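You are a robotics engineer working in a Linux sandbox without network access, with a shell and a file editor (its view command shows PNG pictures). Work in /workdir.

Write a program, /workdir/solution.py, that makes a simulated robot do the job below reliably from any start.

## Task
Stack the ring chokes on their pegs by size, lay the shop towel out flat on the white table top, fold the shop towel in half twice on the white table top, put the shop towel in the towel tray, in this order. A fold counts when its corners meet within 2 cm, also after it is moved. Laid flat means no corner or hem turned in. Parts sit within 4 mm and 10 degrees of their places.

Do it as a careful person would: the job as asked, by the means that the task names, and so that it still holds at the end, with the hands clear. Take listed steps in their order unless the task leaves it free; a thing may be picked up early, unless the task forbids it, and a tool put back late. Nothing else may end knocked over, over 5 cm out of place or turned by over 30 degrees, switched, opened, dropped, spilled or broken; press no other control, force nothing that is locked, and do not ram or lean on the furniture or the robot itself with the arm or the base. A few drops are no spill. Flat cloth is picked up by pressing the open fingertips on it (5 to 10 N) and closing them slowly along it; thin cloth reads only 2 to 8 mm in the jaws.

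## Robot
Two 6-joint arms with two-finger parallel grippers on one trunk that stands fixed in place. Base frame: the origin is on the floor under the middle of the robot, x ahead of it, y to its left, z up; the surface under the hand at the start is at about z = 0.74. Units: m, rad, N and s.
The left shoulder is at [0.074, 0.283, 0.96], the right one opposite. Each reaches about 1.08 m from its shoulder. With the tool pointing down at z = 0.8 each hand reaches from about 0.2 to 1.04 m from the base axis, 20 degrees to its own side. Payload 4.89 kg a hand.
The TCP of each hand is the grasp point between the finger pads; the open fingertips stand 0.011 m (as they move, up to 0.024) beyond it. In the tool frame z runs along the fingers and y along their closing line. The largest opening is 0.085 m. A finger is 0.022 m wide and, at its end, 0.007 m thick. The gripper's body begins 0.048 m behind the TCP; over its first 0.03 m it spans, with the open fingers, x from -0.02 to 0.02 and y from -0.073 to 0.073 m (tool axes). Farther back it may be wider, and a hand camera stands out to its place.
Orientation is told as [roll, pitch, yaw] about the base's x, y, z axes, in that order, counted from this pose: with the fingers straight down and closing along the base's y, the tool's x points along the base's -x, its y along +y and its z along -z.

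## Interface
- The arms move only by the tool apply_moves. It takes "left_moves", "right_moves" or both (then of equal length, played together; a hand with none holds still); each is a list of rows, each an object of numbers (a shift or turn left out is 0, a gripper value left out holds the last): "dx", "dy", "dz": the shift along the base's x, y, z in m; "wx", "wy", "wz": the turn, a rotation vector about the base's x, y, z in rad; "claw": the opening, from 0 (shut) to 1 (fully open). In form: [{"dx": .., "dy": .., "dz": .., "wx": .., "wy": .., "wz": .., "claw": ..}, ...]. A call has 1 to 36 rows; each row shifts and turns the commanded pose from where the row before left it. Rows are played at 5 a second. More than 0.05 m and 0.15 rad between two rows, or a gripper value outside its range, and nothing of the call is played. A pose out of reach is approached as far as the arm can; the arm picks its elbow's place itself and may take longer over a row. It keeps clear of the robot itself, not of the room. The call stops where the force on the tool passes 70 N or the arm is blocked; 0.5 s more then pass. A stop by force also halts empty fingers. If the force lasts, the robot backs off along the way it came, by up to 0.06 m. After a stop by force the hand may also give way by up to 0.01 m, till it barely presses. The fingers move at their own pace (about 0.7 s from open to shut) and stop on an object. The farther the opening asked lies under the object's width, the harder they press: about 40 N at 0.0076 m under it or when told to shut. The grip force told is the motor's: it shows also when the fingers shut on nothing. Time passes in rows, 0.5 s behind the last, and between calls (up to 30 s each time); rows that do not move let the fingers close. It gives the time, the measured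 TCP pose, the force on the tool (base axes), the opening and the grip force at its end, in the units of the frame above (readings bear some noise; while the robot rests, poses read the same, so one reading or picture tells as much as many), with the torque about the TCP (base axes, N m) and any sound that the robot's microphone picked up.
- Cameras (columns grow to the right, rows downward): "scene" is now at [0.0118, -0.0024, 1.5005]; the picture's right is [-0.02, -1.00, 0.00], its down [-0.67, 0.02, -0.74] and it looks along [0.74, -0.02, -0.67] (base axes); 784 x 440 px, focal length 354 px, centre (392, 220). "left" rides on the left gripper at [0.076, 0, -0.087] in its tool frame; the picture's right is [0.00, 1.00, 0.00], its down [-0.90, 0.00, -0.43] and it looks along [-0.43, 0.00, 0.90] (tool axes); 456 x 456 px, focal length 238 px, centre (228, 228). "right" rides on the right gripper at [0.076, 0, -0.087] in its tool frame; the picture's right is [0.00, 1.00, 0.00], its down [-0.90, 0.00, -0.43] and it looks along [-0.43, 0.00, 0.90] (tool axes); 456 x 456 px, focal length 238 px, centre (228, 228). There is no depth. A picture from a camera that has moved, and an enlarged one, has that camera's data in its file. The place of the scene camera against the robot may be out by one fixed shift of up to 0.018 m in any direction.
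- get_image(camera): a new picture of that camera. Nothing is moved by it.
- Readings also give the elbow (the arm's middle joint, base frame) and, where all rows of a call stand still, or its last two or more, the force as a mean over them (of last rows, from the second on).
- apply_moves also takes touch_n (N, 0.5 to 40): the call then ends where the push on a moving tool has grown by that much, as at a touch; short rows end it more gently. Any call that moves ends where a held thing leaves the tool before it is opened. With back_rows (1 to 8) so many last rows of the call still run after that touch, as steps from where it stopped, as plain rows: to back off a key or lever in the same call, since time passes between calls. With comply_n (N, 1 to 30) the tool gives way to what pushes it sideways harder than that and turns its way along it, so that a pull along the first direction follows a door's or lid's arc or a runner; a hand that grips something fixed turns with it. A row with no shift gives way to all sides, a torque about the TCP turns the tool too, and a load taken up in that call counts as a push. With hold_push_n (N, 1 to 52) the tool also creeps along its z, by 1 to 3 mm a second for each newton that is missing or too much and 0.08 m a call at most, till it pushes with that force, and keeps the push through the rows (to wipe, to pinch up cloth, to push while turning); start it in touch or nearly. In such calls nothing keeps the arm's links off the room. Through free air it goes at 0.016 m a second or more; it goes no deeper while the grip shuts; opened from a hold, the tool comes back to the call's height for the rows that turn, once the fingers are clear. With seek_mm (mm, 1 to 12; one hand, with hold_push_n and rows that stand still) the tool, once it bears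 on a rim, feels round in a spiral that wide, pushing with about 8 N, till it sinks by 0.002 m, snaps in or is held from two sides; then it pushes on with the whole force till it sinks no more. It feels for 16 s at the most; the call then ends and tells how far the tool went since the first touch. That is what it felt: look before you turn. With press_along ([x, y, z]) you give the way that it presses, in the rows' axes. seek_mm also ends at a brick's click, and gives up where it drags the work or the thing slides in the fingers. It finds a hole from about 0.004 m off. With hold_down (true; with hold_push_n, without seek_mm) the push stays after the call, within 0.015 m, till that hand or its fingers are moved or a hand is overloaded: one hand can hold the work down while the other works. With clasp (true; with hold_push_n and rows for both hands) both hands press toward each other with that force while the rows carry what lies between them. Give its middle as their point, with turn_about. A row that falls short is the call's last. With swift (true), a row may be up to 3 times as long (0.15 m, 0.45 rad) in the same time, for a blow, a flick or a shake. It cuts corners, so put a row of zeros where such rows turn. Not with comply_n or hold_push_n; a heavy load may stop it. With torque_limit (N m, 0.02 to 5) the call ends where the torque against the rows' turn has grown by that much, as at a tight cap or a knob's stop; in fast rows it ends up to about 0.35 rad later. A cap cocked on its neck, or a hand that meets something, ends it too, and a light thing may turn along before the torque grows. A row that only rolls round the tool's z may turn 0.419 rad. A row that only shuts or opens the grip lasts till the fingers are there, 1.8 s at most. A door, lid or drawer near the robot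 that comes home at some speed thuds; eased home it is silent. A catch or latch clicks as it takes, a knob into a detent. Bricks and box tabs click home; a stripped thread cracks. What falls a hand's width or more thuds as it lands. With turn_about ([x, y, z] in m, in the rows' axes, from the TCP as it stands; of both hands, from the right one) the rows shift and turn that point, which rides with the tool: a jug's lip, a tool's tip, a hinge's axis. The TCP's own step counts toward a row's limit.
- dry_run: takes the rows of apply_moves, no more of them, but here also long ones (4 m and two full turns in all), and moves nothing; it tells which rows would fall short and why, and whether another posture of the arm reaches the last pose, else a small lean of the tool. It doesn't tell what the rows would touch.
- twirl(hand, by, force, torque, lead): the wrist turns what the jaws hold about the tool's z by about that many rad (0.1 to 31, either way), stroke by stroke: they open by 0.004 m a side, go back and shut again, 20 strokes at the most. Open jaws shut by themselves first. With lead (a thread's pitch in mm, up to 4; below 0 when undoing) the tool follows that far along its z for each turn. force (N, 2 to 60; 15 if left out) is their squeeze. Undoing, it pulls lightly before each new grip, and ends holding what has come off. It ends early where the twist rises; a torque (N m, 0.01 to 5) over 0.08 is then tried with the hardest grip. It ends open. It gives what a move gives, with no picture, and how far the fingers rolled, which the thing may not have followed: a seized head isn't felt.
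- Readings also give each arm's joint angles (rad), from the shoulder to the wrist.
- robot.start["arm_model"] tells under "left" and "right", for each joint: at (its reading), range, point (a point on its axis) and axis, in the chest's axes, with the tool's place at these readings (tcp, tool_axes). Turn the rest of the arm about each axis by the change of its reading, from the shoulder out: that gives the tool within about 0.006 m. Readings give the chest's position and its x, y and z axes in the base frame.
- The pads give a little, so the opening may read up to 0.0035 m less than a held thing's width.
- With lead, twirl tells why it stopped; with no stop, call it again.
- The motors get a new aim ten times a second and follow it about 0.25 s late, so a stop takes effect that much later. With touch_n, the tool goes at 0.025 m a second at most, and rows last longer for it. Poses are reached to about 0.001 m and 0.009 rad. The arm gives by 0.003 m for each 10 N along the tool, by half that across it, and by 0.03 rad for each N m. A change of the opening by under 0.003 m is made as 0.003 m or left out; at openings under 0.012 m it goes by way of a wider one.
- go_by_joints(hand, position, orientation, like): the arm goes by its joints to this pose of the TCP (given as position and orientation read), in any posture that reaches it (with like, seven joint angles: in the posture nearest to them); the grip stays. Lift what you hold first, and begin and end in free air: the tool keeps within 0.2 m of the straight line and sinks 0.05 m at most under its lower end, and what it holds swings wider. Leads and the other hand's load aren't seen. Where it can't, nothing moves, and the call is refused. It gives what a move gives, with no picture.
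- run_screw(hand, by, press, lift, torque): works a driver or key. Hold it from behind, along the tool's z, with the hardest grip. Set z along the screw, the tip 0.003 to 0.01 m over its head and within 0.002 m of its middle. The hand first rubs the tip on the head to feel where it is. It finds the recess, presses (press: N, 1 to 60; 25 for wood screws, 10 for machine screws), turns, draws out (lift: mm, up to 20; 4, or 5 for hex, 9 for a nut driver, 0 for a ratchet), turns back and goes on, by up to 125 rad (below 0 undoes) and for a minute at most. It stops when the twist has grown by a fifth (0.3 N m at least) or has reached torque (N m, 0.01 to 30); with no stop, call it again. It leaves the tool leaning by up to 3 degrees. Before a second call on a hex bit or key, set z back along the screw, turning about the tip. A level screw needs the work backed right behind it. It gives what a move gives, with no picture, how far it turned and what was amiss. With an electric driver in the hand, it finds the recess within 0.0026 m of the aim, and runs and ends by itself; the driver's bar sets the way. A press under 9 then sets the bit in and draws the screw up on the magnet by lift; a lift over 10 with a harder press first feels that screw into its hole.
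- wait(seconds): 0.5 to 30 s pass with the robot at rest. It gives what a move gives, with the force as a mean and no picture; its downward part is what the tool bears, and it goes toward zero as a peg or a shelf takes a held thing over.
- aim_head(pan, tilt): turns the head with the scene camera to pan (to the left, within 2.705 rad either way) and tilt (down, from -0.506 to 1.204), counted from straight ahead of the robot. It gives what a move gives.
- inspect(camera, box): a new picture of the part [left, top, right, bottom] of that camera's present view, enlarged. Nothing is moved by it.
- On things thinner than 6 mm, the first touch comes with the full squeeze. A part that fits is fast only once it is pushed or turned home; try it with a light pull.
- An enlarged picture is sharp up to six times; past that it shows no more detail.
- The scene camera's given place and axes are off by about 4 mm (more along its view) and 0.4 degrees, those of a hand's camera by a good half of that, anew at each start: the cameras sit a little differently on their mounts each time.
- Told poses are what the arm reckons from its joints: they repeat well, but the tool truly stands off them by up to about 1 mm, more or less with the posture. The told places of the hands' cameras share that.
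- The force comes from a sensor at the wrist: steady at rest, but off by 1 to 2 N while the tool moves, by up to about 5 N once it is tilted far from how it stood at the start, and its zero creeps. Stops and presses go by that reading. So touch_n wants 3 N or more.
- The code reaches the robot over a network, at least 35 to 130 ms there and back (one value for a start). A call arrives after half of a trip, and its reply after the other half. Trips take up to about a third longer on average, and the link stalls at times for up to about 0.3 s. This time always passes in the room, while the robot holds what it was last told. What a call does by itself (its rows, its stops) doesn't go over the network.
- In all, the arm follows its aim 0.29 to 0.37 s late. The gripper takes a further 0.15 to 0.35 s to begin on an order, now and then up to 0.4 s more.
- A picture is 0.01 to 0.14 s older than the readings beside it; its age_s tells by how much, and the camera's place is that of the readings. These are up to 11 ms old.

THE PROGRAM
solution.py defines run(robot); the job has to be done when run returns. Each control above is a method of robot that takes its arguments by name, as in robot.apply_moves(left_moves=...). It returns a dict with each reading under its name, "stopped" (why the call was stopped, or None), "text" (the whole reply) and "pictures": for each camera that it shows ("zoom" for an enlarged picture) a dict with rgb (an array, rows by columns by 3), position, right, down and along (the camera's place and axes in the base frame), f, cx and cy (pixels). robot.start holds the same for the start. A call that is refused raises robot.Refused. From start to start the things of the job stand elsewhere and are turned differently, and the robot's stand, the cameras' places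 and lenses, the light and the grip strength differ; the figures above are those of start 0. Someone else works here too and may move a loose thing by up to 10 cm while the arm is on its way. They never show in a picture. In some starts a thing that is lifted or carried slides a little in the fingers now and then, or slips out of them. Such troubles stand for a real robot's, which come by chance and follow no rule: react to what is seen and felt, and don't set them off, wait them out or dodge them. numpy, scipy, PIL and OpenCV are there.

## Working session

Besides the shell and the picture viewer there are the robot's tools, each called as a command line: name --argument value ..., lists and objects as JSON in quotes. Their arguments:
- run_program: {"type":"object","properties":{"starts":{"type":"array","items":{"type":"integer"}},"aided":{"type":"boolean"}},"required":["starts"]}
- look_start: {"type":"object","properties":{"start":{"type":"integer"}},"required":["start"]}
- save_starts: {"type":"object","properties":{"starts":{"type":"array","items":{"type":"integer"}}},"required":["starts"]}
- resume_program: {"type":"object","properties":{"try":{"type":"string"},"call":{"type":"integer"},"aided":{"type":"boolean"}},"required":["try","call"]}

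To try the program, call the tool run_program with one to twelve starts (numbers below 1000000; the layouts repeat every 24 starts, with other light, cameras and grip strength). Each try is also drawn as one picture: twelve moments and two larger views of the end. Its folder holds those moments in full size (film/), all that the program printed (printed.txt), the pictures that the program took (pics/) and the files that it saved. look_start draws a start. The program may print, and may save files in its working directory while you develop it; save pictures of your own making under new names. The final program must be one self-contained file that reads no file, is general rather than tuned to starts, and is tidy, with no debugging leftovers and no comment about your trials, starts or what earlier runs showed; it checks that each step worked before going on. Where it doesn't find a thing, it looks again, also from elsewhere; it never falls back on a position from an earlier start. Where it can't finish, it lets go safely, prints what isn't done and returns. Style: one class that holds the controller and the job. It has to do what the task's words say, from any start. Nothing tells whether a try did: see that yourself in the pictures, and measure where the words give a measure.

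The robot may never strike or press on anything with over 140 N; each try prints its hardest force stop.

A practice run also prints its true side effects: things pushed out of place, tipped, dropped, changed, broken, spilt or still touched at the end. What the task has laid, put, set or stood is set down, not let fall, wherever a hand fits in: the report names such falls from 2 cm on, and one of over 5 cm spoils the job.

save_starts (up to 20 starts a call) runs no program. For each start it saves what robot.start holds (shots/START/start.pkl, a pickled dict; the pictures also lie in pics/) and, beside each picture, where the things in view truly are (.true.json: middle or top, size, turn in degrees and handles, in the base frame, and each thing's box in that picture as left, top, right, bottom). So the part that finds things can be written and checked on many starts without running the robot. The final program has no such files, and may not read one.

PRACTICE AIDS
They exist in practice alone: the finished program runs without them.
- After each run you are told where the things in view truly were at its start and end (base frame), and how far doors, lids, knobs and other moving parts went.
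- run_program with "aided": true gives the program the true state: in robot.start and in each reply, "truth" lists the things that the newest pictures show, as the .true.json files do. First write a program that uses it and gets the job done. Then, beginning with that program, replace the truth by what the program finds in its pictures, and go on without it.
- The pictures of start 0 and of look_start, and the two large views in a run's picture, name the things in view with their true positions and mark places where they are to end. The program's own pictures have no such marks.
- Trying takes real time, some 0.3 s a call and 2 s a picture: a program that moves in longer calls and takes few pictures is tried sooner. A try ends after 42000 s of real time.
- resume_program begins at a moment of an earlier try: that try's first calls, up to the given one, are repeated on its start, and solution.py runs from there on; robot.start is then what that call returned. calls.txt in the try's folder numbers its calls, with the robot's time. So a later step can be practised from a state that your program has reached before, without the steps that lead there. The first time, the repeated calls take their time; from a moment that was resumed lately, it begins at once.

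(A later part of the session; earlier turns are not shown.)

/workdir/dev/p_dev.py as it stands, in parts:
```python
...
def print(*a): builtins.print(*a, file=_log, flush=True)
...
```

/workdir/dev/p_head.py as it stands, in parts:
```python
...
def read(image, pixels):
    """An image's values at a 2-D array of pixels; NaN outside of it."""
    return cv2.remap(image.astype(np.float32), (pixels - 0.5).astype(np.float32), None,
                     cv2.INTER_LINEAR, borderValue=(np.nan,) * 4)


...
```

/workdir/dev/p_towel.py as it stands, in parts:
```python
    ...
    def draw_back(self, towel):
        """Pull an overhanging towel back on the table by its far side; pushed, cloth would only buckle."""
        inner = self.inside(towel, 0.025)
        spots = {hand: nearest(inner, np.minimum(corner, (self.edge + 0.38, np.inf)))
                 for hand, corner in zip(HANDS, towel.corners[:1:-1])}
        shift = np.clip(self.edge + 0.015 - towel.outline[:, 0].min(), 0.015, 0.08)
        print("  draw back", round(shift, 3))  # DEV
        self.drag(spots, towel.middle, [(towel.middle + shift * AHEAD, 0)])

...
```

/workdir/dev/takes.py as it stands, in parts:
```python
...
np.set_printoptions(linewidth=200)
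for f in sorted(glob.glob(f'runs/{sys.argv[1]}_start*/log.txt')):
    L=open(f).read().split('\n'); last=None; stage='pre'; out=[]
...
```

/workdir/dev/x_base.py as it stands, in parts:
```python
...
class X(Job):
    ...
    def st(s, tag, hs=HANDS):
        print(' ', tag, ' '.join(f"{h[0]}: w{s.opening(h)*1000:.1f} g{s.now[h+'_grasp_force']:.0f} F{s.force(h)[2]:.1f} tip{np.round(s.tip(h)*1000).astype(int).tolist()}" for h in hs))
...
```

run_program --starts '[0,1,2,3,4,5,6,7,8,9,15,17]' --aided true

```text
start 0: the program ran to its end; ended at 436 s after 236 calls; force stops 0; side effects: none; picture: runs/026_start0/film.png
truly, at the start (base frame, m): large ring choke middle [0.66, 0.425, 0.749], turned 59.0 degrees; large ring choke middle [0.755, 0.327, 0.749], turned -101.0 degrees; large ring choke middle [0.776, 0.099, 0.749], turned -94.0 degrees; medium ring choke middle [0.668, 0.302, 0.748], turned -71.0 degrees; medium ring choke middle [0.684, 0.082, 0.748], turned -166.0 degrees; medium ring choke middle [0.979, 0.407, 0.748], turned 124.0 degrees; small ring choke middle [0.643, 0.179, 0.746], turned -84.0 degrees; small ring choke middle [0.78, 0.436, 0.746], turned -174.0 degrees; small ring choke middle [0.809, 0.217, 0.746], turned -11.0 degrees; shop towel middle [0.862, -0.163, 0.746], its own corners [[0.658, -0.142, 0.741], [0.777, -0.345, 0.741], [1.069, -0.196, 0.741], [0.963, -0.005, 0.741]], 46% lying open; white table top top [0.89, -0.13, 0.74], turned -90.0 degrees; towel tray top [0.795, -0.535, 0.744], turned -90.0 degrees
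truly, at the end (base frame, m): large ring choke middle [0.921, 0.308, 0.802], turned 52.0 degrees; large ring choke middle [0.921, 0.309, 0.784], turned -101.0 degrees; large ring choke middle [0.921, 0.309, 0.767], turned -91.0 degrees; medium ring choke middle [0.92, 0.239, 0.797], turned -72.0 degrees; medium ring choke middle [0.92, 0.239, 0.781], turned -163.0 degrees; medium ring choke middle [0.919, 0.239, 0.766], turned 124.0 degrees; small ring choke middle [0.919, 0.179, 0.789], turned -92.0 degrees; small ring choke middle [0.92, 0.179, 0.777], turned -175.0 degrees; small ring choke middle [0.921, 0.179, 0.764], turned -14.0 degrees; shop towel middle [0.739, -0.073, 0.744], its own corners [[0.57, 0.059, 0.719], [0.579, -0.188, 0.766], [0.905, -0.223, 0.741], [0.904, -0.029, 0.741]], 57% lying open; white table top top [0.89, -0.13, 0.74], turned -90.0 degrees; towel tray top [0.795, -0.535, 0.744], turned -90.0 degrees; towel tray middle [0.795, -0.535, 0.757], turned -90.0 degrees
Stopped, as the shop towel could not be slid to the table's edge. Not done: lay the shop towel flat, fold it twice, put it in the towel tray.

start 1: the program ran to its end; ended at 521 s after 271 calls; force stops 0; side effects: none; picture: runs/026_start1/film.png
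truly, at the start (base frame, m): large ring choke middle [0.63, 0.366, 0.749], turned -155.0 degrees; large ring choke middle [0.758, 0.3, 0.749], turned -113.0 degrees; large ring choke middle [0.874, 0.083, 0.749], turned 127.0 degrees; medium ring choke middle [0.66, 0.263, 0.748], turned 169.0 degrees; medium ring choke middle [0.788, 0.036, 0.748], turned -74.0 degrees; medium ring choke middle [0.912, 0.418, 0.748], turned 142.0 degrees; small ring choke middle [0.708, 0.035, 0.746], turned -167.0 degrees; small ring choke middle [0.785, 0.432, 0.746], turned 108.0 degrees; small ring choke middle [0.762, 0.222, 0.746], turned -146.0 degrees; shop towel middle [0.813, -0.123, 0.747], its own corners [[0.66, 0.015, 0.741], [0.637, -0.218, 0.741], [0.959, -0.277, 0.741], [0.988, -0.056, 0.741]], 45% lying open; white table top top [0.89, -0.13, 0.74], turned -90.0 degrees; towel tray top [0.795, -0.535, 0.744], turned -90.0 degrees
truly, at the end (base frame, m): large ring choke middle [0.92, 0.309, 0.802], turned -156.0 degrees; large ring choke middle [0.92, 0.309, 0.784], turned -113.0 degrees; large ring choke middle [0.919, 0.309, 0.767], turned 125.0 degrees; medium ring choke middle [0.921, 0.239, 0.797], turned 168.0 degrees; medium ring choke middle [0.921, 0.239, 0.781], turned -74.0 degrees; medium ring choke middle [0.921, 0.239, 0.766], turned 142.0 degrees; small ring choke middle [0.921, 0.179, 0.789], turned -163.0 degrees; small ring choke middle [0.921, 0.179, 0.764], turned 108.0 degrees; small ring choke middle [0.921, 0.179, 0.777], turned -146.0 degrees; shop towel middle [0.844, -0.106, 0.741], its own corners [[1.069, -0.301, 0.741], [0.62, -0.269, 0.759], [0.627, 0.084, 0.742], [1.086, 0.048, 0.741]], 100% lying open; white table top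 top [0.89, -0.13, 0.74], turned -90.0 degrees; towel tray top [0.795, -0.535, 0.744], turned -90.0 degrees; towel tray middle [0.795, -0.535, 0.757], turned -90.0 degrees
Stopped, as the shop towel could not be slid to the table's edge. Not done: lay the shop towel flat, fold it twice, put it in the towel tray.

start 2: the program ran to its end; ended at 715 s after 358 calls; force stops 0; side effects: none; picture: runs/026_start2/film.png
truly, at the start (base frame, m): large ring choke middle [0.67, 0.418, 0.749], turned -149.0 degrees; large ring choke middle [0.725, 0.254, 0.749], turned -30.0 degrees; large ring choke middle [0.836, 0.14, 0.749], turned -113.0 degrees; medium ring choke middle [0.663, 0.341, 0.748], turned 97.0 degrees; medium ring choke middle [0.78, 0.046, 0.748], turned -114.0 degrees; medium ring choke middle [0.827, 0.349, 0.748], turned 35.0 degrees; small ring choke middle [0.633, 0.065, 0.746], turned -54.0 degrees; small ring choke middle [0.818, 0.426, 0.746], turned 112.0 degrees; small ring choke middle [0.76, 0.177, 0.746], turned -42.0 degrees; shop towel middle [0.798, -0.127, 0.746], its own corners [[0.622, -0.022, 0.741], [0.644, -0.256, 0.741], [0.972, -0.247, 0.742], [0.957, -0.028, 0.741]], 45% lying open; white table top top [0.89, -0.13, 0.74], turned -90.0 degrees; towel tray top [0.795, -0.535, 0.744], turned -90.0 degrees; towel tray middle [0.795, -0.535, 0.757], turned -90.0 degrees
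truly, at the end (base frame, m): large ring choke middle [0.92, 0.308, 0.802], turned -150.0 degrees; large ring choke middle [0.92, 0.308, 0.784], turned -32.0 degrees; large ring choke middle [0.92, 0.309, 0.767], turned -75.0 degrees; medium ring choke middle [0.92, 0.24, 0.797], turned 95.0 degrees; medium ring choke middle [0.92, 0.239, 0.781], turned -115.0 degrees; medium ring choke middle [0.92, 0.239, 0.766], turned 3.0 degrees; small ring choke middle [0.92, 0.179, 0.789], turned -56.0 degrees; small ring choke middle [0.921, 0.179, 0.764], turned 96.0 degrees; small ring choke middle [0.92, 0.179, 0.777], turned -44.0 degrees; shop towel middle [0.791, -0.539, 0.75], its own corners [[0.696, -0.646, 0.747], [0.706, -0.654, 0.746], [0.713, -0.65, 0.749], [0.718, -0.64, 0.749]], 27% lying open; white table top top [0.89, -0.13, 0.74], turned -90.0 degrees; towel tray top [0.796, -0.537, 0.744], turned -90.0 degrees; towel tray middle [0.796, -0.537, 0.757], turned -90.0 degrees
The job is done.

start 3: the program ran to its end; ended at 656 s after 341 calls; force stops 0; side effects: none; picture: runs/026_start3/film.png
truly, at the start (base frame, m): large ring choke middle [0.65, 0.452, 0.749], turned 166.0 degrees; large ring choke middle [0.82, 0.327, 0.749], turned -83.0 degrees; large ring choke middle [0.739, 0.07, 0.749], turned -51.0 degrees; medium ring choke middle [0.647, 0.37, 0.748], turned -44.0 degrees; medium ring choke middle [0.746, 0.186, 0.748], turned -67.0 degrees; medium ring choke middle [0.829, 0.411, 0.748], turned 34.0 degrees; small ring choke middle [0.651, 0.132, 0.746], turned -77.0 degrees; small ring choke middle [0.737, 0.292, 0.746], turned -118.0 degrees; small ring choke middle [0.814, 0.231, 0.746], turned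 -66.0 degrees; shop towel middle [0.901, -0.111, 0.746], its own corners [[0.751, 0.03, 0.741], [0.721, -0.201, 0.741], [1.046, -0.26, 0.741], [1.077, -0.047, 0.741]], 45% lying open; white table top top [0.89, -0.13, 0.74], turned -90.0 degrees; towel tray top [0.795, -0.535, 0.744], turned -90.0 degrees
truly, at the end (base frame, m): large ring choke middle [0.92, 0.309, 0.802], turned 165.0 degrees; large ring choke middle [0.92, 0.308, 0.767], turned -33.0 degrees; large ring choke middle [0.92, 0.309, 0.784], turned -71.0 degrees; medium ring choke middle [0.921, 0.239, 0.797], turned -45.0 degrees; medium ring choke middle [0.921, 0.239, 0.781], turned -67.0 degrees; medium ring choke middle [0.921, 0.239, 0.766], turned 34.0 degrees; small ring choke middle [0.921, 0.179, 0.789], turned -77.0 degrees; small ring choke middle [0.92, 0.178, 0.777], turned -119.0 degrees; small ring choke middle [0.921, 0.179, 0.764], turned -65.0 degrees; shop towel middle [0.79, -0.541, 0.751], its own corners [[0.708, -0.652, 0.748], [0.714, -0.65, 0.749], [0.72, -0.652, 0.764], [0.723, -0.645, 0.762]], 24% lying open; white table top top [0.89, -0.13, 0.74], turned -90.0 degrees; towel tray top [0.795, -0.537, 0.744], turned -90.0 degrees; towel tray middle [0.795, -0.537, 0.757], turned -90.0 degrees
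The job is done.

start 4: the program ran to its end; ended at 715 s after 364 calls; force stops 0; side effects: none; picture: runs/026_start4/film.png
truly, at the start (base frame, m): large ring choke middle [0.645, 0.464, 0.749], turned -91.0 degrees; large ring choke middle [0.804, 0.404, 0.749], turned 80.0 degrees; large ring choke middle [0.718, 0.059, 0.749], turned -81.0 degrees; medium ring choke middle [0.73, 0.287, 0.748], turned -63.0 degrees; medium ring choke middle [0.845, 0.065, 0.748], turned -87.0 degrees; medium ring choke middle [1.008, 0.353, 0.748], turned 151.0 degrees; small ring choke middle [0.792, 0.152, 0.746], turned -79.0 degrees; small ring choke middle [0.828, 0.323, 0.746], turned 46.0 degrees; small ring choke middle [0.776, 0.222, 0.746], turned -97.0 degrees; shop towel middle [0.836, -0.093, 0.746], its own corners [[0.644, -0.02, 0.741], [0.707, -0.248, 0.741], [1.028, -0.18, 0.741], [0.975, 0.033, 0.741]], 46% lying open; white table top top [0.89, -0.13, 0.74], turned -90.0 degrees; towel tray top [0.795, -0.535, 0.744], turned -90.0 degrees; towel tray middle [0.795, -0.535, 0.757], turned -90.0 degrees
truly, at the end (base frame, m): large ring choke middle [0.92, 0.309, 0.802], turned -93.0 degrees; large ring choke middle [0.921, 0.309, 0.767], turned 80.0 degrees; large ring choke middle [0.921, 0.309, 0.784], turned -82.0 degrees; medium ring choke middle [0.92, 0.239, 0.781], turned -63.0 degrees; medium ring choke middle [0.92, 0.239, 0.766], turned -92.0 degrees; medium ring choke middle [0.92, 0.238, 0.797], turned 69.0 degrees; small ring choke middle [0.921, 0.179, 0.777], turned -82.0 degrees; small ring choke middle [0.919, 0.179, 0.764], turned 89.0 degrees; small ring choke middle [0.92, 0.179, 0.789], turned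 -98.0 degrees; shop towel middle [0.8, -0.541, 0.751], its own corners [[0.722, -0.651, 0.747], [0.728, -0.655, 0.748], [0.73, -0.658, 0.757], [0.731, -0.642, 0.757]], 25% lying open; white table top top [0.89, -0.13, 0.74], turned -90.0 degrees; towel tray top [0.799, -0.537, 0.744], turned -90.0 degrees; towel tray middle [0.799, -0.537, 0.757], turned -90.0 degrees
The job is done.

start 5: the program ran to its end; ended at 694 s after 364 calls; force stops 0; side effects: none; picture: runs/026_start5/film.png
truly, at the start (base frame, m): large ring choke middle [0.659, 0.383, 0.749], turned -88.0 degrees; large ring choke middle [0.747, 0.268, 0.749], turned -85.0 degrees; large ring choke middle [0.819, 0.127, 0.749], turned -131.0 degrees; medium ring choke middle [0.65, 0.274, 0.748], turned -107.0 degrees; medium ring choke middle [0.723, 0.09, 0.748], turned 102.0 degrees; medium ring choke middle [0.829, 0.376, 0.748], turned 36.0 degrees; small ring choke middle [0.647, 0.165, 0.746], turned 93.0 degrees; small ring choke middle [0.753, 0.394, 0.746], turned 5.0 degrees; small ring choke middle [0.844, 0.305, 0.746], turned -35.0 degrees; shop towel middle [0.848, -0.108, 0.747], its own corners [[0.674, 0.0, 0.741], [0.693, -0.236, 0.741], [1.019, -0.232, 0.743], [1.008, -0.011, 0.741]], 45% lying open; white table top top [0.89, -0.13, 0.74], turned -90.0 degrees; towel tray top [0.795, -0.535, 0.744], turned -90.0 degrees
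truly, at the end (base frame, m): large ring choke middle [0.92, 0.309, 0.802], turned -90.0 degrees; large ring choke middle [0.92, 0.309, 0.784], turned -85.0 degrees; large ring choke middle [0.92, 0.31, 0.767], turned -122.0 degrees; medium ring choke middle [0.919, 0.239, 0.797], turned -114.0 degrees; medium ring choke middle [0.92, 0.239, 0.781], turned 102.0 degrees; medium ring choke middle [0.919, 0.239, 0.766], turned 36.0 degrees; small ring choke middle [0.92, 0.179, 0.789], turned 91.0 degrees; small ring choke middle [0.919, 0.179, 0.777], turned 5.0 degrees; small ring choke middle [0.919, 0.179, 0.764], turned 55.0 degrees; shop towel middle [0.796, -0.533, 0.75], its own corners [[0.717, -0.648, 0.747], [0.712, -0.653, 0.745], [0.729, -0.649, 0.749], [0.732, -0.639, 0.749]], 27% lying open; white table top top [0.89, -0.13, 0.74], turned -90.0 degrees; towel tray top [0.798, -0.534, 0.744], turned -90.0 degrees; towel tray middle [0.798, -0.534, 0.757], turned -90.0 degrees
The job is done.

start 6: the program ran to its end; ended at 685 s after 359 calls; force stops 0; side effects: none; picture: runs/026_start6/film.png
truly, at the start (base frame, m): large ring choke middle [0.653, 0.364, 0.749], turned 96.0 degrees; large ring choke middle [0.754, 0.308, 0.749], turned 64.0 degrees; large ring choke middle [0.9, 0.084, 0.749], turned -156.0 degrees; medium ring choke middle [0.655, 0.26, 0.748], turned -96.0 degrees; medium ring choke middle [0.749, 0.108, 0.748], turned -80.0 degrees; medium ring choke middle [0.883, 0.42, 0.748], turned 32.0 degrees; small ring choke middle [0.685, 0.093, 0.746], turned -154.0 degrees; small ring choke middle [0.724, 0.41, 0.746], turned 85.0 degrees; small ring choke middle [0.803, 0.183, 0.746], turned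 -65.0 degrees; shop towel middle [0.85, -0.111, 0.746], its own corners [[0.681, 0.006, 0.741], [0.689, -0.232, 0.741], [1.016, -0.24, 0.741], [1.014, -0.023, 0.741]], 45% lying open; white table top top [0.89, -0.13, 0.74], turned -90.0 degrees; towel tray top [0.795, -0.535, 0.744], turned -90.0 degrees
truly, at the end (base frame, m): large ring choke middle [0.92, 0.309, 0.802], turned 95.0 degrees; large ring choke middle [0.92, 0.309, 0.784], turned 64.0 degrees; large ring choke middle [0.92, 0.309, 0.767], turned -156.0 degrees; medium ring choke middle [0.921, 0.239, 0.797], turned -95.0 degrees; medium ring choke middle [0.92, 0.239, 0.781], turned -59.0 degrees; medium ring choke middle [0.92, 0.239, 0.766], turned 36.0 degrees; small ring choke middle [0.919, 0.179, 0.789], turned -156.0 degrees; small ring choke middle [0.921, 0.179, 0.764], turned -61.0 degrees; shop towel middle [0.791, -0.539, 0.749], its own corners [[0.714, -0.653, 0.748], [0.721, -0.651, 0.747], [0.719, -0.651, 0.753], [0.721, -0.643, 0.752]], 25% lying open; white table top top [0.89, -0.13, 0.74], turned -90.0 degrees; towel tray top [0.796, -0.538, 0.744], turned -90.0 degrees; towel tray middle [0.796, -0.538, 0.757], turned -90.0 degrees
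The job is done.

start 7: the program ran to its end; ended at 668 s after 341 calls; force stops 0; side effects: none; picture: runs/026_start7/film.png
truly, at the start (base frame, m): large ring choke middle [0.656, 0.341, 0.749], turned -97.0 degrees; large ring choke middle [0.825, 0.204, 0.749], turned -165.0 degrees; large ring choke middle [0.836, 0.093, 0.749], turned 21.0 degrees; medium ring choke middle [0.66, 0.259, 0.748], turned 176.0 degrees; medium ring choke middle [0.677, 0.019, 0.748], turned -119.0 degrees; medium ring choke middle [0.886, 0.408, 0.748], turned -111.0 degrees; small ring choke middle [0.665, 0.131, 0.746], turned -150.0 degrees; small ring choke middle [0.736, 0.322, 0.746], turned -117.0 degrees; small ring choke middle [0.829, 0.316, 0.746], turned 40.0 degrees; shop towel middle [0.796, -0.106, 0.746], its own corners [[0.601, -0.043, 0.741], [0.675, -0.267, 0.741], [0.992, -0.183, 0.741], [0.928, 0.026, 0.741]], 46% lying open; white table top top [0.89, -0.13, 0.74], turned -90.0 degrees; towel tray top [0.795, -0.535, 0.744], turned -90.0 degrees
truly, at the end (base frame, m): large ring choke middle [0.92, 0.308, 0.802], turned -89.0 degrees; large ring choke middle [0.921, 0.309, 0.784], turned -103.0 degrees; large ring choke middle [0.921, 0.309, 0.767], turned 17.0 degrees; medium ring choke middle [0.921, 0.239, 0.797], turned 176.0 degrees; medium ring choke middle [0.92, 0.239, 0.781], turned -126.0 degrees; medium ring choke middle [0.921, 0.239, 0.766], turned -101.0 degrees; small ring choke middle [0.92, 0.178, 0.789], turned -150.0 degrees; small ring choke middle [0.921, 0.178, 0.777], turned -117.0 degrees; small ring choke middle [0.92, 0.178, 0.764], turned 99.0 degrees; shop towel middle [0.786, -0.537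, 0.75], its own corners [[0.709, -0.65, 0.747], [0.716, -0.65, 0.747], [0.714, -0.648, 0.753], [0.719, -0.641, 0.752]], 24% lying open; white table top top [0.89, -0.13, 0.74], turned -90.0 degrees; towel tray top [0.794, -0.537, 0.744], turned -90.0 degrees; towel tray middle [0.794, -0.537, 0.757], turned -90.0 degrees
The job is done.

start 8: the program ran to its end; ended at 693 s after 354 calls; force stops 0; side effects: none; picture: runs/026_start8/film.png
truly, at the start (base frame, m): large ring choke middle [0.728, 0.455, 0.749], turned 13.0 degrees; large ring choke middle [0.705, 0.231, 0.749], turned -48.0 degrees; large ring choke middle [0.743, 0.03, 0.749], turned -52.0 degrees; medium ring choke middle [0.622, 0.201, 0.748], turned 9.0 degrees; medium ring choke middle [0.825, 0.13, 0.748], turned -72.0 degrees; medium ring choke middle [0.832, 0.31, 0.748], turned -9.0 degrees; small ring choke middle [0.711, 0.111, 0.746], turned 103.0 degrees; small ring choke middle [0.681, 0.367, 0.746], turned -5.0 degrees; small ring choke middle [0.828, 0.239, 0.746], turned 20.0 degrees; shop towel middle [0.877, -0.164, 0.746], its own corners [[0.681, -0.103, 0.741], [0.758, -0.327, 0.741], [1.074, -0.239, 0.742], [1.007, -0.031, 0.741]], 45% lying open; white table top top [0.89, -0.13, 0.74], turned -90.0 degrees; towel tray top [0.795, -0.535, 0.744], turned -90.0 degrees
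truly, at the end (base frame, m): large ring choke middle [0.92, 0.309, 0.784], turned 13.0 degrees; large ring choke middle [0.92, 0.309, 0.802], turned -49.0 degrees; large ring choke middle [0.919, 0.309, 0.767], turned -53.0 degrees; medium ring choke middle [0.919, 0.238, 0.797], turned 10.0 degrees; medium ring choke middle [0.92, 0.239, 0.766], turned -54.0 degrees; medium ring choke middle [0.919, 0.239, 0.781], turned 60.0 degrees; small ring choke middle [0.921, 0.179, 0.777], turned 103.0 degrees; small ring choke middle [0.919, 0.179, 0.789], turned -6.0 degrees; small ring choke middle [0.919, 0.179, 0.764], turned 68.0 degrees; shop towel middle [0.78, -0.538, 0.749], its own corners [[0.685, -0.649, 0.746], [0.693, -0.648, 0.745], [0.697, -0.649, 0.75], [0.701, -0.642, 0.749]], 26% lying open; white table top top [0.89, -0.13, 0.74], turned -90.0 degrees; towel tray top [0.795, -0.538, 0.744], turned -90.0 degrees; towel tray middle [0.795, -0.538, 0.757], turned -90.0 degrees
The job is done.

start 9: the program ran to its end; ended at 689 s after 359 calls; force stops 0; side effects: none; picture: runs/026_start9/film.png
truly, at the start (base frame, m): large ring choke middle [0.674, 0.416, 0.749], turned -27.0 degrees; large ring choke middle [0.78, 0.309, 0.749], turned 155.0 degrees; large ring choke middle [0.864, 0.106, 0.749], turned -104.0 degrees; medium ring choke middle [0.7, 0.319, 0.748], turned -95.0 degrees; medium ring choke middle [0.779, 0.178, 0.748], turned -88.0 degrees; medium ring choke middle [0.944, 0.416, 0.748], turned -73.0 degrees; small ring choke middle [0.665, 0.049, 0.746], turned 4.0 degrees; small ring choke middle [0.771, 0.377, 0.746], turned -180.0 degrees; small ring choke middle [0.856, 0.253, 0.746], turned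 -158.0 degrees; shop towel middle [0.821, -0.153, 0.746], its own corners [[0.628, -0.082, 0.741], [0.694, -0.309, 0.741], [1.013, -0.237, 0.741], [0.958, -0.026, 0.741]], 46% lying open; white table top top [0.89, -0.13, 0.74], turned -90.0 degrees; towel tray top [0.795, -0.535, 0.744], turned -90.0 degrees; towel tray middle [0.795, -0.535, 0.757], turned -90.0 degrees
truly, at the end (base frame, m): large ring choke middle [0.919, 0.309, 0.802], turned -28.0 degrees; large ring choke middle [0.92, 0.309, 0.784], turned 161.0 degrees; large ring choke middle [0.92, 0.309, 0.767], turned -105.0 degrees; medium ring choke middle [0.92, 0.239, 0.797], turned -91.0 degrees; medium ring choke middle [0.919, 0.239, 0.781], turned -90.0 degrees; medium ring choke middle [0.92, 0.238, 0.766], turned -97.0 degrees; small ring choke middle [0.919, 0.18, 0.777], turned 6.0 degrees; small ring choke middle [0.919, 0.179, 0.764], turned 179.0 degrees; small ring choke middle [0.92, 0.18, 0.789], turned -69.0 degrees; shop towel middle [0.791, -0.539, 0.75], its own corners [[0.707, -0.646, 0.748], [0.689, -0.649, 0.746], [0.716, -0.655, 0.748], [0.717, -0.63, 0.749]], 28% lying open; white table top top [0.89, -0.13, 0.74], turned -90.0 degrees; towel tray top [0.793, -0.537, 0.744], turned -90.0 degrees; towel tray middle [0.793, -0.537, 0.757], turned -90.0 degrees
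The job is done.

start 15: the program ran to its end; ended at 681 s after 360 calls; force stops 0; side effects: none; picture: runs/026_start15/film.png
truly, at the start (base frame, m): large ring choke middle [0.63, 0.386, 0.749], turned 142.0 degrees; large ring choke middle [0.733, 0.307, 0.749], turned -81.0 degrees; large ring choke middle [0.849, 0.12, 0.749], turned 40.0 degrees; medium ring choke middle [0.659, 0.205, 0.748], turned -84.0 degrees; medium ring choke middle [0.739, 0.163, 0.748], turned -3.0 degrees; medium ring choke middle [0.821, 0.431, 0.748], turned 166.0 degrees; small ring choke middle [0.752, 0.222, 0.746], turned -163.0 degrees; small ring choke middle [0.812, 0.333, 0.746], turned 66.0 degrees; small ring choke middle [0.83, 0.228, 0.746], turned -131.0 degrees; shop towel middle [0.82, -0.121, 0.746], its own corners [[0.638, -0.027, 0.741], [0.675, -0.26, 0.741], [1.002, -0.222, 0.741], [0.972, -0.012, 0.741]], 45% lying open; white table top top [0.89, -0.08, 0.74], turned -90.0 degrees; towel tray top [0.795, -0.485, 0.744], turned -90.0 degrees
truly, at the end (base frame, m): large ring choke middle [0.921, 0.359, 0.802], turned 141.0 degrees; large ring choke middle [0.92, 0.36, 0.784], turned -83.0 degrees; large ring choke middle [0.921, 0.359, 0.767], turned 40.0 degrees; medium ring choke middle [0.92, 0.289, 0.797], turned -98.0 degrees; medium ring choke middle [0.92, 0.289, 0.781], turned -4.0 degrees; medium ring choke middle [0.921, 0.289, 0.766], turned 149.0 degrees; small ring choke middle [0.919, 0.229, 0.789], turned -162.0 degrees; small ring choke middle [0.919, 0.229, 0.777], turned 55.0 degrees; small ring choke middle [0.919, 0.229, 0.764], turned -71.0 degrees; shop towel middle [0.793, -0.485, 0.75],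 its own corners [[0.715, -0.597, 0.746], [0.724, -0.596, 0.747], [0.719, -0.596, 0.754], [0.724, -0.59, 0.753]], 24% lying open; white table top top [0.89, -0.08, 0.74], turned -90.0 degrees; towel tray top [0.797, -0.485, 0.744], turned -90.0 degrees; towel tray middle [0.797, -0.485, 0.757], turned -90.0 degrees
The job is done.

start 17: the program ran to its end; ended at 680 s after 355 calls; force stops 0; side effects: none; picture: runs/026_start17/film.png
truly, at the start (base frame, m): large ring choke middle [0.667, 0.414, 0.749], turned -118.0 degrees; large ring choke middle [0.743, 0.325, 0.749], turned 116.0 degrees; large ring choke middle [0.918, 0.111, 0.749], turned 22.0 degrees; medium ring choke middle [0.641, 0.277, 0.748], turned -89.0 degrees; medium ring choke middle [0.79, 0.149, 0.748], turned -34.0 degrees; medium ring choke middle [0.822, 0.387, 0.748], turned 89.0 degrees; small ring choke middle [0.681, 0.114, 0.746], turned 159.0 degrees; small ring choke middle [0.822, 0.468, 0.746], turned -58.0 degrees; small ring choke middle [0.747, 0.233, 0.746], turned -76.0 degrees; shop towel middle [0.841, -0.034, 0.746], its own corners [[0.659, 0.06, 0.741], [0.696, -0.173, 0.741], [1.022, -0.143, 0.741], [0.993, 0.075, 0.741]], 46% lying open; white table top top [0.89, -0.08, 0.74], turned -90.0 degrees; towel tray top [0.795, -0.485, 0.744], turned -90.0 degrees; towel tray middle [0.795, -0.485, 0.757], turned -90.0 degrees
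truly, at the end (base frame, m): large ring choke middle [0.92, 0.359, 0.802], turned -118.0 degrees; large ring choke middle [0.92, 0.359, 0.784], turned 117.0 degrees; large ring choke middle [0.92, 0.359, 0.767], turned 21.0 degrees; medium ring choke middle [0.919, 0.289, 0.797], turned -90.0 degrees; medium ring choke middle [0.919, 0.289, 0.781], turned -34.0 degrees; medium ring choke middle [0.92, 0.289, 0.766], turned 90.0 degrees; small ring choke middle [0.92, 0.229, 0.789], turned 160.0 degrees; small ring choke middle [0.919, 0.229, 0.764], turned -56.0 degrees; small ring choke middle [0.921, 0.229, 0.777], turned -78.0 degrees; shop towel middle [0.781, -0.492, 0.749], its own corners [[0.695, -0.605, 0.745], [0.692, -0.597, 0.745], [0.71, -0.607, 0.754], [0.71, -0.603, 0.751]], 27% lying open; white table top top [0.89, -0.08, 0.74], turned -90.0 degrees; towel tray top [0.795, -0.489, 0.744], turned -90.0 degrees; towel tray middle [0.795, -0.489, 0.757], turned -90.0 degrees
The job is done.
```

```bash
cd /workdir; cat > dev/st.py <<'E'
# per-stage corner gaps:  st.py RUN
import sys,re,glob,numpy as np
def C(l): return np.array(eval(l.split()[-1]))
def mg(c): return np.linalg.norm(c[:,None]-c[None],axis=-1).max()
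for f in sorted(glob.glob(f'runs/{sys.argv[1]}_start*/log.txt'),key=lambda f:int(re.search(r'start(\d+)',f).group(1))):
    L=open(f).read().split('\n'); n=re.search(r'start(\d+)',f).group(1); s=f'{n:>3} '; stage='pre'; nf=0; nd=0
    for l in L:
        if l.startswith('variant'): s+=re.sub(r'[ {}]|0\.0+','',l[8:].split(' ',1)[1])[:30]+' '
        if l.startswith('  laid'): nf+=1
        if l.startswith('  draw back'): nd+=1
        if l.startswith('FLAT'): stage='flat'; s+=f'passes{nf} '
        if l.startswith('  over'): stage='o1' if stage=='flat' else 'o2'
        if l.startswith('  folded') and '[[' in l:
            c=C(l)
            if stage in('o1','f1'):
                P=[(0,1),(3,2)] if np.linalg.norm(c[0]-c[1])<np.linalg.norm(c[0]-c[3]) else [(0,3),(1,2)]
                s+=('F1 ' if stage=='o1' else 'T ')+' '.join(f'{np.linalg.norm(c[a]-c[b]):.0f}'+(f'({c[a,0]-c[b,0]},{c[a,1]-c[b,1]})' if stage=='o1' else '') for a,b in P)+' | '; stage='f1' if stage=='o1' else 't'
        if l.startswith('FOLDED') and '[[' in l: c=C(l); s+=f'F2 {mg(c):.0f} '+str((c-c[1]).tolist()).replace(' ','')+' |'; stage='tr'
        if stage=='tr' and l.startswith(('  ends','  take','  hang','  in ','  folded')) and '[[' in l: s+=f' {l.split()[0][0]}{mg(C(l)):.0f}'
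        if l.startswith('END') and '[[' in l: s+=f' END {mg(C(l)):.0f} db{nd}'
    print(s)
E
python3 dev/st.py 026; python3 dev/takes.py 026 f1,f2,tr | cut -c1-250
```

```text
  0 1:,2:6,4:60.7  END 438 db1
  1 1:3,2:6,4:60.7  END 586 db4
  2 1:,2:6,4:60.45 passes2 F1 10(-3,-10) 18(-15,-9) | T 10 17 | F2 17 [[10,-3,0],[0,0,0],[3,-4,4],[-4,-13,3]] | f17 e18 e18 t16 h15 i15 f23 END 23 db1
  3 1:3,2:6,4:60.45 passes2 F1 10(0,-10) 12(-7,-10) | T 11 12 | F2 17 [[11,0,1],[0,0,0],[-1,0,6],[-4,-7,4]] | f17 e17 e18 t17 h17 i17 f22 END 22 db1
  4 1:,2:2,4:20.7 passes2 F1 10(-6,-8) 19(-18,-7) | T 10 19 | F2 15 [[7,-7,0],[0,0,0],[-2,-1,2],[-5,-14,3]] | f15 e16 e17 t15 h15 i14 f16 END 16 db1
  5 1:3,2:2,4:20.7 passes2 F1 11(-4,-10) 15(-11,-10) | T 11 15 | F2 15 [[9,-4,0],[0,0,0],[2,-4,3],[-2,-14,3]] | f15 e15 e16 t14 h13 i13 f25 END 25 db1
  6 1:,2:2,4:20.45 passes2 F1 6(1,-6) 11(-7,-8) | T 7 11 | F2 12 [[6,1,1],[0,0,0],[1,-1,5],[-1,-8,4]] | f12 e13 e15 t11 h12 i12 f13 END 13 db1
  7 1:3,2:2,4:20.45 passes2 F1 9(-1,-9) 13(-9,-9) | T 8 13 | F2 15 [[9,-1,0],[0,0,0],[2,-2,4],[-2,-10,3]] | f15 e14 e15 t13 h11 i11 f14 END 14 db0
  8 1:,2:6,4:60.7 passes2 F1 9(3,-8) 12(-7,-10) | T 9 11 | F2 12 [[8,2,1],[0,0,0],[2,1,4],[-1,-6,3]] | f12 e13 e14 t12 h12 i12 f15 END 18 db1
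  9 1:,2:6,4:60.7 passes2 F1 9(-5,-8) 20(-18,-9) | T 9 21 | F2 23 [[8,-5,0],[0,0,0],[-2,0,2],[-2,-22,5]] | f23 e24 e25 t24 h23 i24 f34 END 34 db0
 15 1:,2:2,4:20.7 passes2 F1 10(0,-10) 11(-5,-10) | T 10 12 | F2 12 [[10,1,1],[0,0,0],[6,-1,6],[1,-7,4]] | f12 e13 e14 t12 h11 i11 f13 END 13 db0
 17 1:3,2:6,4:60.7 passes2 F1 12(9,-8) 11(-5,-9) | T 11 10 | F2 15 [[7,8,1],[0,0,0],[-5,8,6],[-7,5,4]] | f15 e15 e16 t12 h12 i13 f23 END 22 db0
15 f1 | L seen 22 w1.9 c3: over 23 z  1 -> bite 19 n -0 m 16; | R seen 22 w1.6 c0: over 15 z -8 -> bite 14 n -0 m 25;
15 f2 | L seen 26 w2.4 c2: over 22 z -9 -> bite 22 n -1 m 16; c3: over 13 z  0 -> bite 14 n -0 m 10; | R seen 23 w2.9
15 tr | L seen 27 w4.3 | R seen 27 w4.3 c0: over 21 z -5 -> bite 24 n -0 m 21; c1: over 11 z -3 -> bite 12 n -2 m 22; c2: over 19 z  5 -> bite 23 n  2 m 19; c3: over 13 z  3 -> bite 16 n  1 m 13;
17 f1 | L seen 20 w2.0 c3: over 24 z  3 -> bite 24 n -0 m 17; | R seen 23 w2.0 c0: over 16 z -8 -> bite 19 n -0 m 22;
17 f2 | L seen 25 w2.8 c2: over 21 z -8 -> bite 22 n -1 m 18; c3: over 14 z  2 -> bite 18 n -1 m 14; | R seen 23 w2.8
17 tr | L seen 28 w4.5 | R seen 28 w4.5 c0: over 22 z -5 -> bite 25 n -1 m 19; c1: over 14 z -6 -> bite 15 n -1 m 12; c2: over 12 z  5 -> bite 17 n  1 m 21; c3: over  9 z  3 -> bite 14 n  0 m 18;
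t2 f1 | L seen 19 w1.6 c3: over 20 z  4 -> bite 16 n  1 m 21; | R seen 23 w2.0 c0: over 16 z -7 -> bite 14 n  0 m 24;
t2 f2 | L seen 30 w2.8 c2: over 24 z-12 -> bite 28 n  1 m 18; c3: over 17 z -1 -> bite 20 n  2 m  5; | R seen 21 w2.8
t2 tr | L seen 29 w4.4 | R seen 26 w4.4 c0: over 21 z -4 -> bite 27 n -1 m 16; c1: over 11 z -3 -> bite 15 n -2 m 20; c2: over 14 z  4 -> bite 20 n  1 m 16; c3: over  8 z  3 -> bite 14 n  0 m  7;
t3 f1 | L seen 21 w2.1 c3: over 22 z  1 -> bite 22 n  0 m 18; | R seen 22 w1.5 c0: over 17 z -9 -> bite 18 n -1 m 25;
t3 f2 | L seen 25 w2.9 c2: over 21 z -9 -> bite 26 n -1 m 19; c3: over 13 z  0 -> bite 19 n  0 m 11; | R seen 24 w2.9
t3 tr | L seen 27 w4.0 | R seen 25 w4.0 c0: over 20 z -3 -> bite 27 n -1 m 21; c1: over 10 z -2 -> bite 13 n -2 m 21; c2: over  9 z  6 -> bite 15 n  0 m 21; c3: over  6 z  4 -> bite 11 n  0 m 14;
t4 f1 | L seen 21 w1.6 c3: over 22 z -1 -> bite 19 n  0 m 19; | R seen 22 w1.6 c0: over 15 z -9 -> bite 15 n  0 m 24;
t4 f2 | L seen 25 w2.6 c2: over 21 z -9 -> bite 23 n  1 m 19; c3: over 15 z -1 -> bite 16 n  1 m  2; | R seen 24 w2.9
t4 tr | L seen 28 w4.5 | R seen 26 w4.5 c0: over 21 z -4 -> bite 22 n -1 m 19; c1: over 13 z -4 -> bite 12 n -2 m 25; c2: over 12 z  2 -> bite 15 n  7 m 25; c3: over  9 z  4 -> bite 10 n  0 m 12;
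t5 f1 | L seen 22 w2.1 c3: over 22 z  2 -> bite 24 n  0 m 17; | R seen 23 w2.1 c0: over 16 z -8 -> bite 19 n  0 m 24;
t5 f2 | L seen 28 w2.7 c2: over 24 z -9 -> bite 26 n -0 m 16; c3: over 15 z  0 -> bite 18 n  1 m  6; | R seen 22 w2.7
t5 tr | L seen 30 w4.4 | R seen 26 w4.8 c0: over 21 z -4 -> bite 24 n -1 m 19; c1: over 12 z -4 -> bite 13 n -3 m 23; c2: over 15 z  4 -> bite 19 n  0 m 20; c3: over 11 z  4 -> bite 14 n  0 m 10;
t6 f1 | L seen 21 w2.0 c3: over 22 z  2 -> bite 21 n -0 m 19; | R seen 24 w2.0 c0: over 16 z -8 -> bite 17 n -0 m 21;
t6 f2 | L seen 24 w2.7 c2: over 20 z -8 -> bite 22 n  0 m 18; c3: over 15 z -1 -> bite 17 n  1 m  9; | R seen 23 w2.7
t6 tr | L seen 29 w4.3 | R seen 28 w4.3 c0: over 21 z -5 -> bite 22 n -1 m 20; c1: over 14 z -5 -> bite 14 n -1 m 20; c2: over 17 z  4 -> bite 20 n  1 m 18; c3: over 14 z  3 -> bite 16 n  1 m 11;
t7 f1 | L seen 20 w2.2 c3: over 22 z  2 -> bite 22 n -1 m 18; | R seen 22 w1.4 c0: over 15 z -8 -> bite 18 n  1 m 22;
t7 f2 | L seen 25 w2.5 c2: over 21 z -8 -> bite 22 n -1 m 19; c3: over 14 z -1 -> bite 15 n  0 m 10; | R seen 24 w2.5
t7 tr | L seen 28 w4.0 | R seen 28 w4.0 c0: over 21 z -4 -> bite 24 n -1 m 19; c1: over 13 z -4 -> bite 14 n -1 m 21; c2: over 16 z  5 -> bite 20 n  1 m 18; c3: over 12 z  4 -> bite 14 n  1 m 11;
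t8 f1 | L seen 19 w2.1 c3: over 21 z  4 -> bite 21 n -0 m 19; | R seen 21 w2.1 c0: over 15 z -7 -> bite 16 n -0 m 21;
t8 f2 | L seen 24 w2.9 c2: over 20 z -8 -> bite 25 n -1 m 19; c3: over 14 z -1 -> bite 20 n  0 m 10; | R seen 24 w2.9
t8 tr | L seen 30 w4.4 | R seen 25 w4.4 c0: over 20 z -4 -> bite 25 n -1 m 20; c1: over 12 z -3 -> bite 13 n -2 m 18; c2: over 15 z  4 -> bite 21 n  1 m 19; c3: over 12 z  3 -> bite 17 n -0 m 12;
t9 f1 | L seen 21 w1.7 c3: over 21 z  2 -> bite 18 n -1 m 20; | R seen 22 w1.7 c0: over 16 z -8 -> bite 16 n -0 m 26;
t9 f2 | L seen 26 w2.9 c2: over 21 z -9 -> bite 24 n -0 m 17; c3: over 15 z -1 -> bite 18 n  1 m  1; | R seen 22 w2.9
t9 tr | L seen 29 w4.1 | R seen 29 w4.1 c0: over 22 z -5 -> bite 26 n -0 m 15; c1: over 14 z -4 -> bite 17 n -2 m 22; c2: over 14 z  2 -> bite 21 n  1 m 22; c3: over 13 z  4 -> bite 19 n  0 m  2;
```

```bash
cd /workdir; for s in 0 1; do echo == $s; sed -n '/RINGS/,$p' runs/026_start$s/log.txt | grep -v "press\|slid" | cut -c1-190; done
```

```text
== 0
RINGS t331 n182  961 open 0.46 maxgap 415 [[658,-142,741],[777,-345,741],[1069,-196,741],[963,-5,741]]
  felt 0.5899 0.5903 [2.2 1.2 0.7]
  shape [ -97. -121. -116. -125.] 0.472 [9. 4. 0. 0.] 33 open 0.46 true-seen [[-2,-27,0],[1,-3,0],[-15,7,0],[-10,-8,0]]
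  ends [ 659. -139.  763. -327.] open 0.46 maxgap 415 [[658,-142,741],[777,-345,741],[1069,-196,741],[963,-5,741]]
  ends [ 572.   62.  580. -148.] open 0.49 maxgap 437 [[570,57,737],[591,-177,741],[905,-224,741],[905,-54,741]]
  ends [ 575.   62.  579. -170.] open 0.5 maxgap 434 [[568,56,735],[584,-189,758],[900,-223,741],[904,-55,741]]
  ends [ 570.   58.  550. -163.] open 0.5 maxgap 426 [[567,55,727],[565,-190,735],[893,-219,741],[900,-55,741]]
  draw back 0.058
  ends [ 616.   45.  608. -185.] open 0.54 maxgap 426 [[613,38,741],[622,-214,758],[950,-222,741],[955,-56,741]]
  ends [ 583.   69.  580. -168.] open 0.56 maxgap 445 [[571,60,736],[588,-193,764],[915,-223,741],[913,-35,741]]
END t436 n236  1705 open 0.57 maxgap 438 [[570,59,719],[579,-188,766],[905,-223,741],[904,-29,741]]
{'name': 'shop towel', 'centre': [0.739, -0.073, 0.744], 'corners': [[0.572, 0.088, 0.732], [0.568, -0.177, 0.76], [0.898, -0.241, 0.755], [0.914, 0.017, 0.741]], 'top_z': 0.766, 'own_corner
== 1
RINGS t309 n172  960 open 0.42 maxgap 415 [[661,6,743],[636,-219,741],[962,-280,743],[986,-79,741]]
  felt 0.5902 0.5913 [-2.7  0.6  2.6]
  shape [-129. -123. -121. -115.] 0.43 [1. 9. 0. 0.] 36 open 0.42 true-seen [[-2,2,2],[-11,-2,0],[-17,-5,2],[-17,-33,0]]
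  ends [ 659.  -14.  646. -197.] open 0.42 maxgap 415 [[661,6,743],[636,-219,741],[962,-280,743],[986,-79,741]]
  ends [ 567.   53.  556. -113.] open 0.46 maxgap 441 [[572,77,733],[585,-134,712],[884,-235,741],[894,-50,741]]
  draw back 0.053
  ends [ 617.   56.  599. -135.] open 0.51 maxgap 446 [[619,81,745],[597,-139,741],[936,-233,741],[944,-50,741]]
  ends [ 573.   49.  571. -137.] open 0.53 maxgap 454 [[570,74,734],[571,-143,731],[909,-228,741],[907,-29,741]]
  take t381 n208 l:w2.1 [590,48,748] lean0.95 r:w2.7 [590,-137,747] lean0.94 open 0.52 maxgap 451 [[564,63,747],[573,-142,758],[908,-228,741],[907,-29,741]]
  taut 0.3871 1.4 0.1
  laid t406 n217 l:w2.1 [965,88,764] lean0.18 r:w2.7 [964,-299,762] lean0.00 open 0.9 maxgap 568 [[963,123,785],[964,-304,782],[654,-354,742],[641,104,741]]
  shape [ 106.  -95.  104. -107.] 1.011 [0. 3. 0. 3.] 19 open 1.0 true-seen [[0,0,0],[-2,0,0],[-17,9,20],[1,-1,0]]
  shape [ -2. -18.  -1.  -1.] 1.004 [ 0.  0. 11.  1.] 13 open 1.0 true-seen [[-1,0,0],[-6,2,18],[-2,-5,0],[-1,0,0]]
  ends [ 597.   61.  624. -247.] open 1.0 maxgap 584 [[1067,-265,741],[622,-265,759],[597,81,741],[1055,89,741]]
  ends [ 573.   64.  560. -241.] open 1.0 maxgap 585 [[1015,-299,741],[563,-265,731],[575,86,741],[1032,54,741]]
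  draw back 0.052
  ends [ 622.   64.  624. -251.] open 1.0 maxgap 586 [[1067,-299,741],[618,-267,759],[624,84,742],[1082,52,741]]
  ends [ 573.   63.  558. -241.] open 1.0 maxgap 587 [[1014,-304,741],[562,-266,730],[575,85,741],[1034,49,741]]
  draw back 0.054
  ends [ 627.   65.  626. -250.] open 1.0 maxgap 586 [[1068,-303,741],[619,-267,759],[629,85,742],[1087,47,741]]
  ends [ 570.   63.  558. -242.] open 1.0 maxgap 586 [[1015,-302,741],[563,-267,730],[574,84,740],[1033,50,741]]
  draw back 0.055
END t521 n271  2415 open 1.0 maxgap 586 [[1069,-301,741],[620,-269,759],[627,84,742],[1086,48,741]]
{'name': 'shop towel', 'centre': [0.844, -0.106, 0.741], 'corners': [[0.627, 0.084, 0.742], [0.62, -0.269, 0.759], [1.069, -0.301, 0.741], [1.086, 0.048, 0.741]], 'top_z': 0.759, 'own_corner
```

```bash
cd /workdir; cat dev/sc.py dev/crop.py dev/lp.py; python3 dev/lp.py runs/026_start5 330; python3 dev/lp.py runs/026_start0 183;  python3 dev/lp.py runs/026_start1 200
```

```text
# sc.py out run starts first n H : scene zooms only, from the towel stage on; one row block per start
import sys,glob,cv2,json,numpy as np
out,run=sys.argv[1:3]; a,b=[int(v) for v in sys.argv[4].split(':')]; H=int(sys.argv[5]); n=int(sys.argv[6]); W=int(H*1.3); T=[]
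for s in sys.argv[3].split(','):
    F=[f for f in sorted(glob.glob(f'runs/{run}_start{s}/pics/*zoom.png'),key=lambda f:int(f.split('/')[-1].split('_')[0])) if json.load(open(f[:-4]+'.json'))['position'][2]>1.4]
    f=[json.load(open(x[:-4]+'.json'))['f'] for x in F]
    k=next(i for i in range(2,len(F)) if f[i]>f[1]*1.3 and f[i-1]<f[1]*1.3 and (i>3 or True) and all(v>f[1]*1.3 for v in f[i:i+2]))+1
    F=F[k:]
    for i in range(a,b):
        if not -len(F)<=i<len(F): continue
        im=cv2.imread(F[i]); h,w=im.shape[:2]
        if w>h*1.3: c=int((w-h*1.3)/2); im=im[:,c:w-c]
        im=cv2.resize(im,(W,H),interpolation=cv2.INTER_AREA); im=np.clip(im*(190/np.percentile(im,90)),0,255).astype(np.uint8)
        cv2.putText(im,f'{s}:{i}',(4,16),0,.5,(255,0,0),1); T.append(im)
    while len(T)%n: T.append(np.zeros((H,W,3),np.uint8))
cv2.imwrite(out,np.vstack([np.hstack(T[i:i+n]) for i in range(0,len(T),n)]))
# crop.py out H ncols spec... ; spec = rundir:picnumber:x,y,z:half  -> crop round a world point
import sys,cv2,json,numpy as np
out,H,n=sys.argv[1],int(sys.argv[2]),int(sys.argv[3]); T=[]
for sp in sys.argv[4:]:
    r,k,p,h=sp.split(':'); f=f'runs/{r}/pics/{int(k):03d}_zoom'; J=json.load(open(f+'.json')); im=cv2.imread(f+'.png')
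    P=np.array([float(v) for v in p.split(',')])-J['position']; l=np.array([P@J['right'],P@J['down'],P@J['along']])
    c=np.array([J['cx'],J['cy']])+J['f']*l[:2]/l[2]; s=float(h)*J['f']/l[2]
    M=np.array([[H/2/s,0,H/2-c[0]*H/2/s],[0,H/2/s,H/2-c[1]*H/2/s]]); g=200/np.percentile(im,90)
    im=np.clip(cv2.warpAffine(im,M,(H,H),flags=cv2.INTER_CUBIC)*g,0,255).astype(np.uint8); cv2.putText(im,r[-2:]+':'+k,(4,16),0,.5,(255,0,0),1); T.append(im)
while len(T)%n: T.append(np.zeros_like(T[0]))
cv2.imwrite(out,np.vstack([np.hstack(T[i:i+n]) for i in range(0,len(T),n)]))
import sys,glob,json
for f in sorted(glob.glob(f'runs/{sys.argv[1]}/pics/*zoom.json'),key=lambda f:int(f.split('/')[-1].split('_')[0])):
    J=json.load(open(f)); k=int(f.split('/')[-1].split('_')[0])
    if k>=int(sys.argv[2]): print(k,'S' if J['position'][2]>1.4 else 'H',round(J['f']),end=' | ')
print()
```

```bash
cd /workdir; python3 dev/lp.py 026_start5 300; python3 dev/lp.py 026_start0 183;  python3 dev/lp.py 026_start1 200; ls runs/026_start5/pics | tail -5
```

```text
302 S 1102 | 303 S 1120 | 304 S 1120 | 311 S 1120 | 316 S 1188 | 319 H 324 | 320 H 304 | 321 S 1188 | 325 S 1067 | 326 S 1205 | 334 S 1205 | 335 S 514 | 336 S 1045 | 337 S 1040 | 344 S 1040 | 349 S 1188 | 352 H 300 | 353 H 297 | 354 S 1188 | 358 S 990 | 359 S 1120 | 360 S 576 | 361 S 1120 | 370 S 576 | 374 S 576 | 375 S 1120 | 383 S 923 | 388 S 1188 | 392 S 1188 | 395 H 375 | 396 H 372 | 397 S 1188 | 401 S 857 | 402 S 514 | 403 S 1076 | 404 S 576 | 405 S 1063 | 406 S 576 | 410 S 576 | 411 S 1288 | 
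196 H 854 | 211 S 575 | 213 H 239 | 215 S 575 | 216 S 1208 | 222 S 513 | 223 S 1164 | 224 S 1155 | 232 S 1155 | 233 S 513 | 234 S 1011 | 241 S 993 | 249 S 981 | 257 S 975 | 265 S 1049 | 272 S 1275 | 
201 S 585 | 204 H 240 | 206 S 585 | 207 S 1234 | 212 S 523 | 213 S 1122 | 214 S 1116 | 222 S 1116 | 230 S 998 | 238 S 1064 | 243 S 1203 | 253 S 1203 | 258 S 1022 | 265 S 1114 | 266 S 1127 | 274 S 1127 | 282 S 1068 | 289 S 1147 | 297 S 1071 | 304 S 1147 | 312 S 1296 | 
406_zoom.png
410_zoom.json
410_zoom.png
411_zoom.json
411_zoom.png
```

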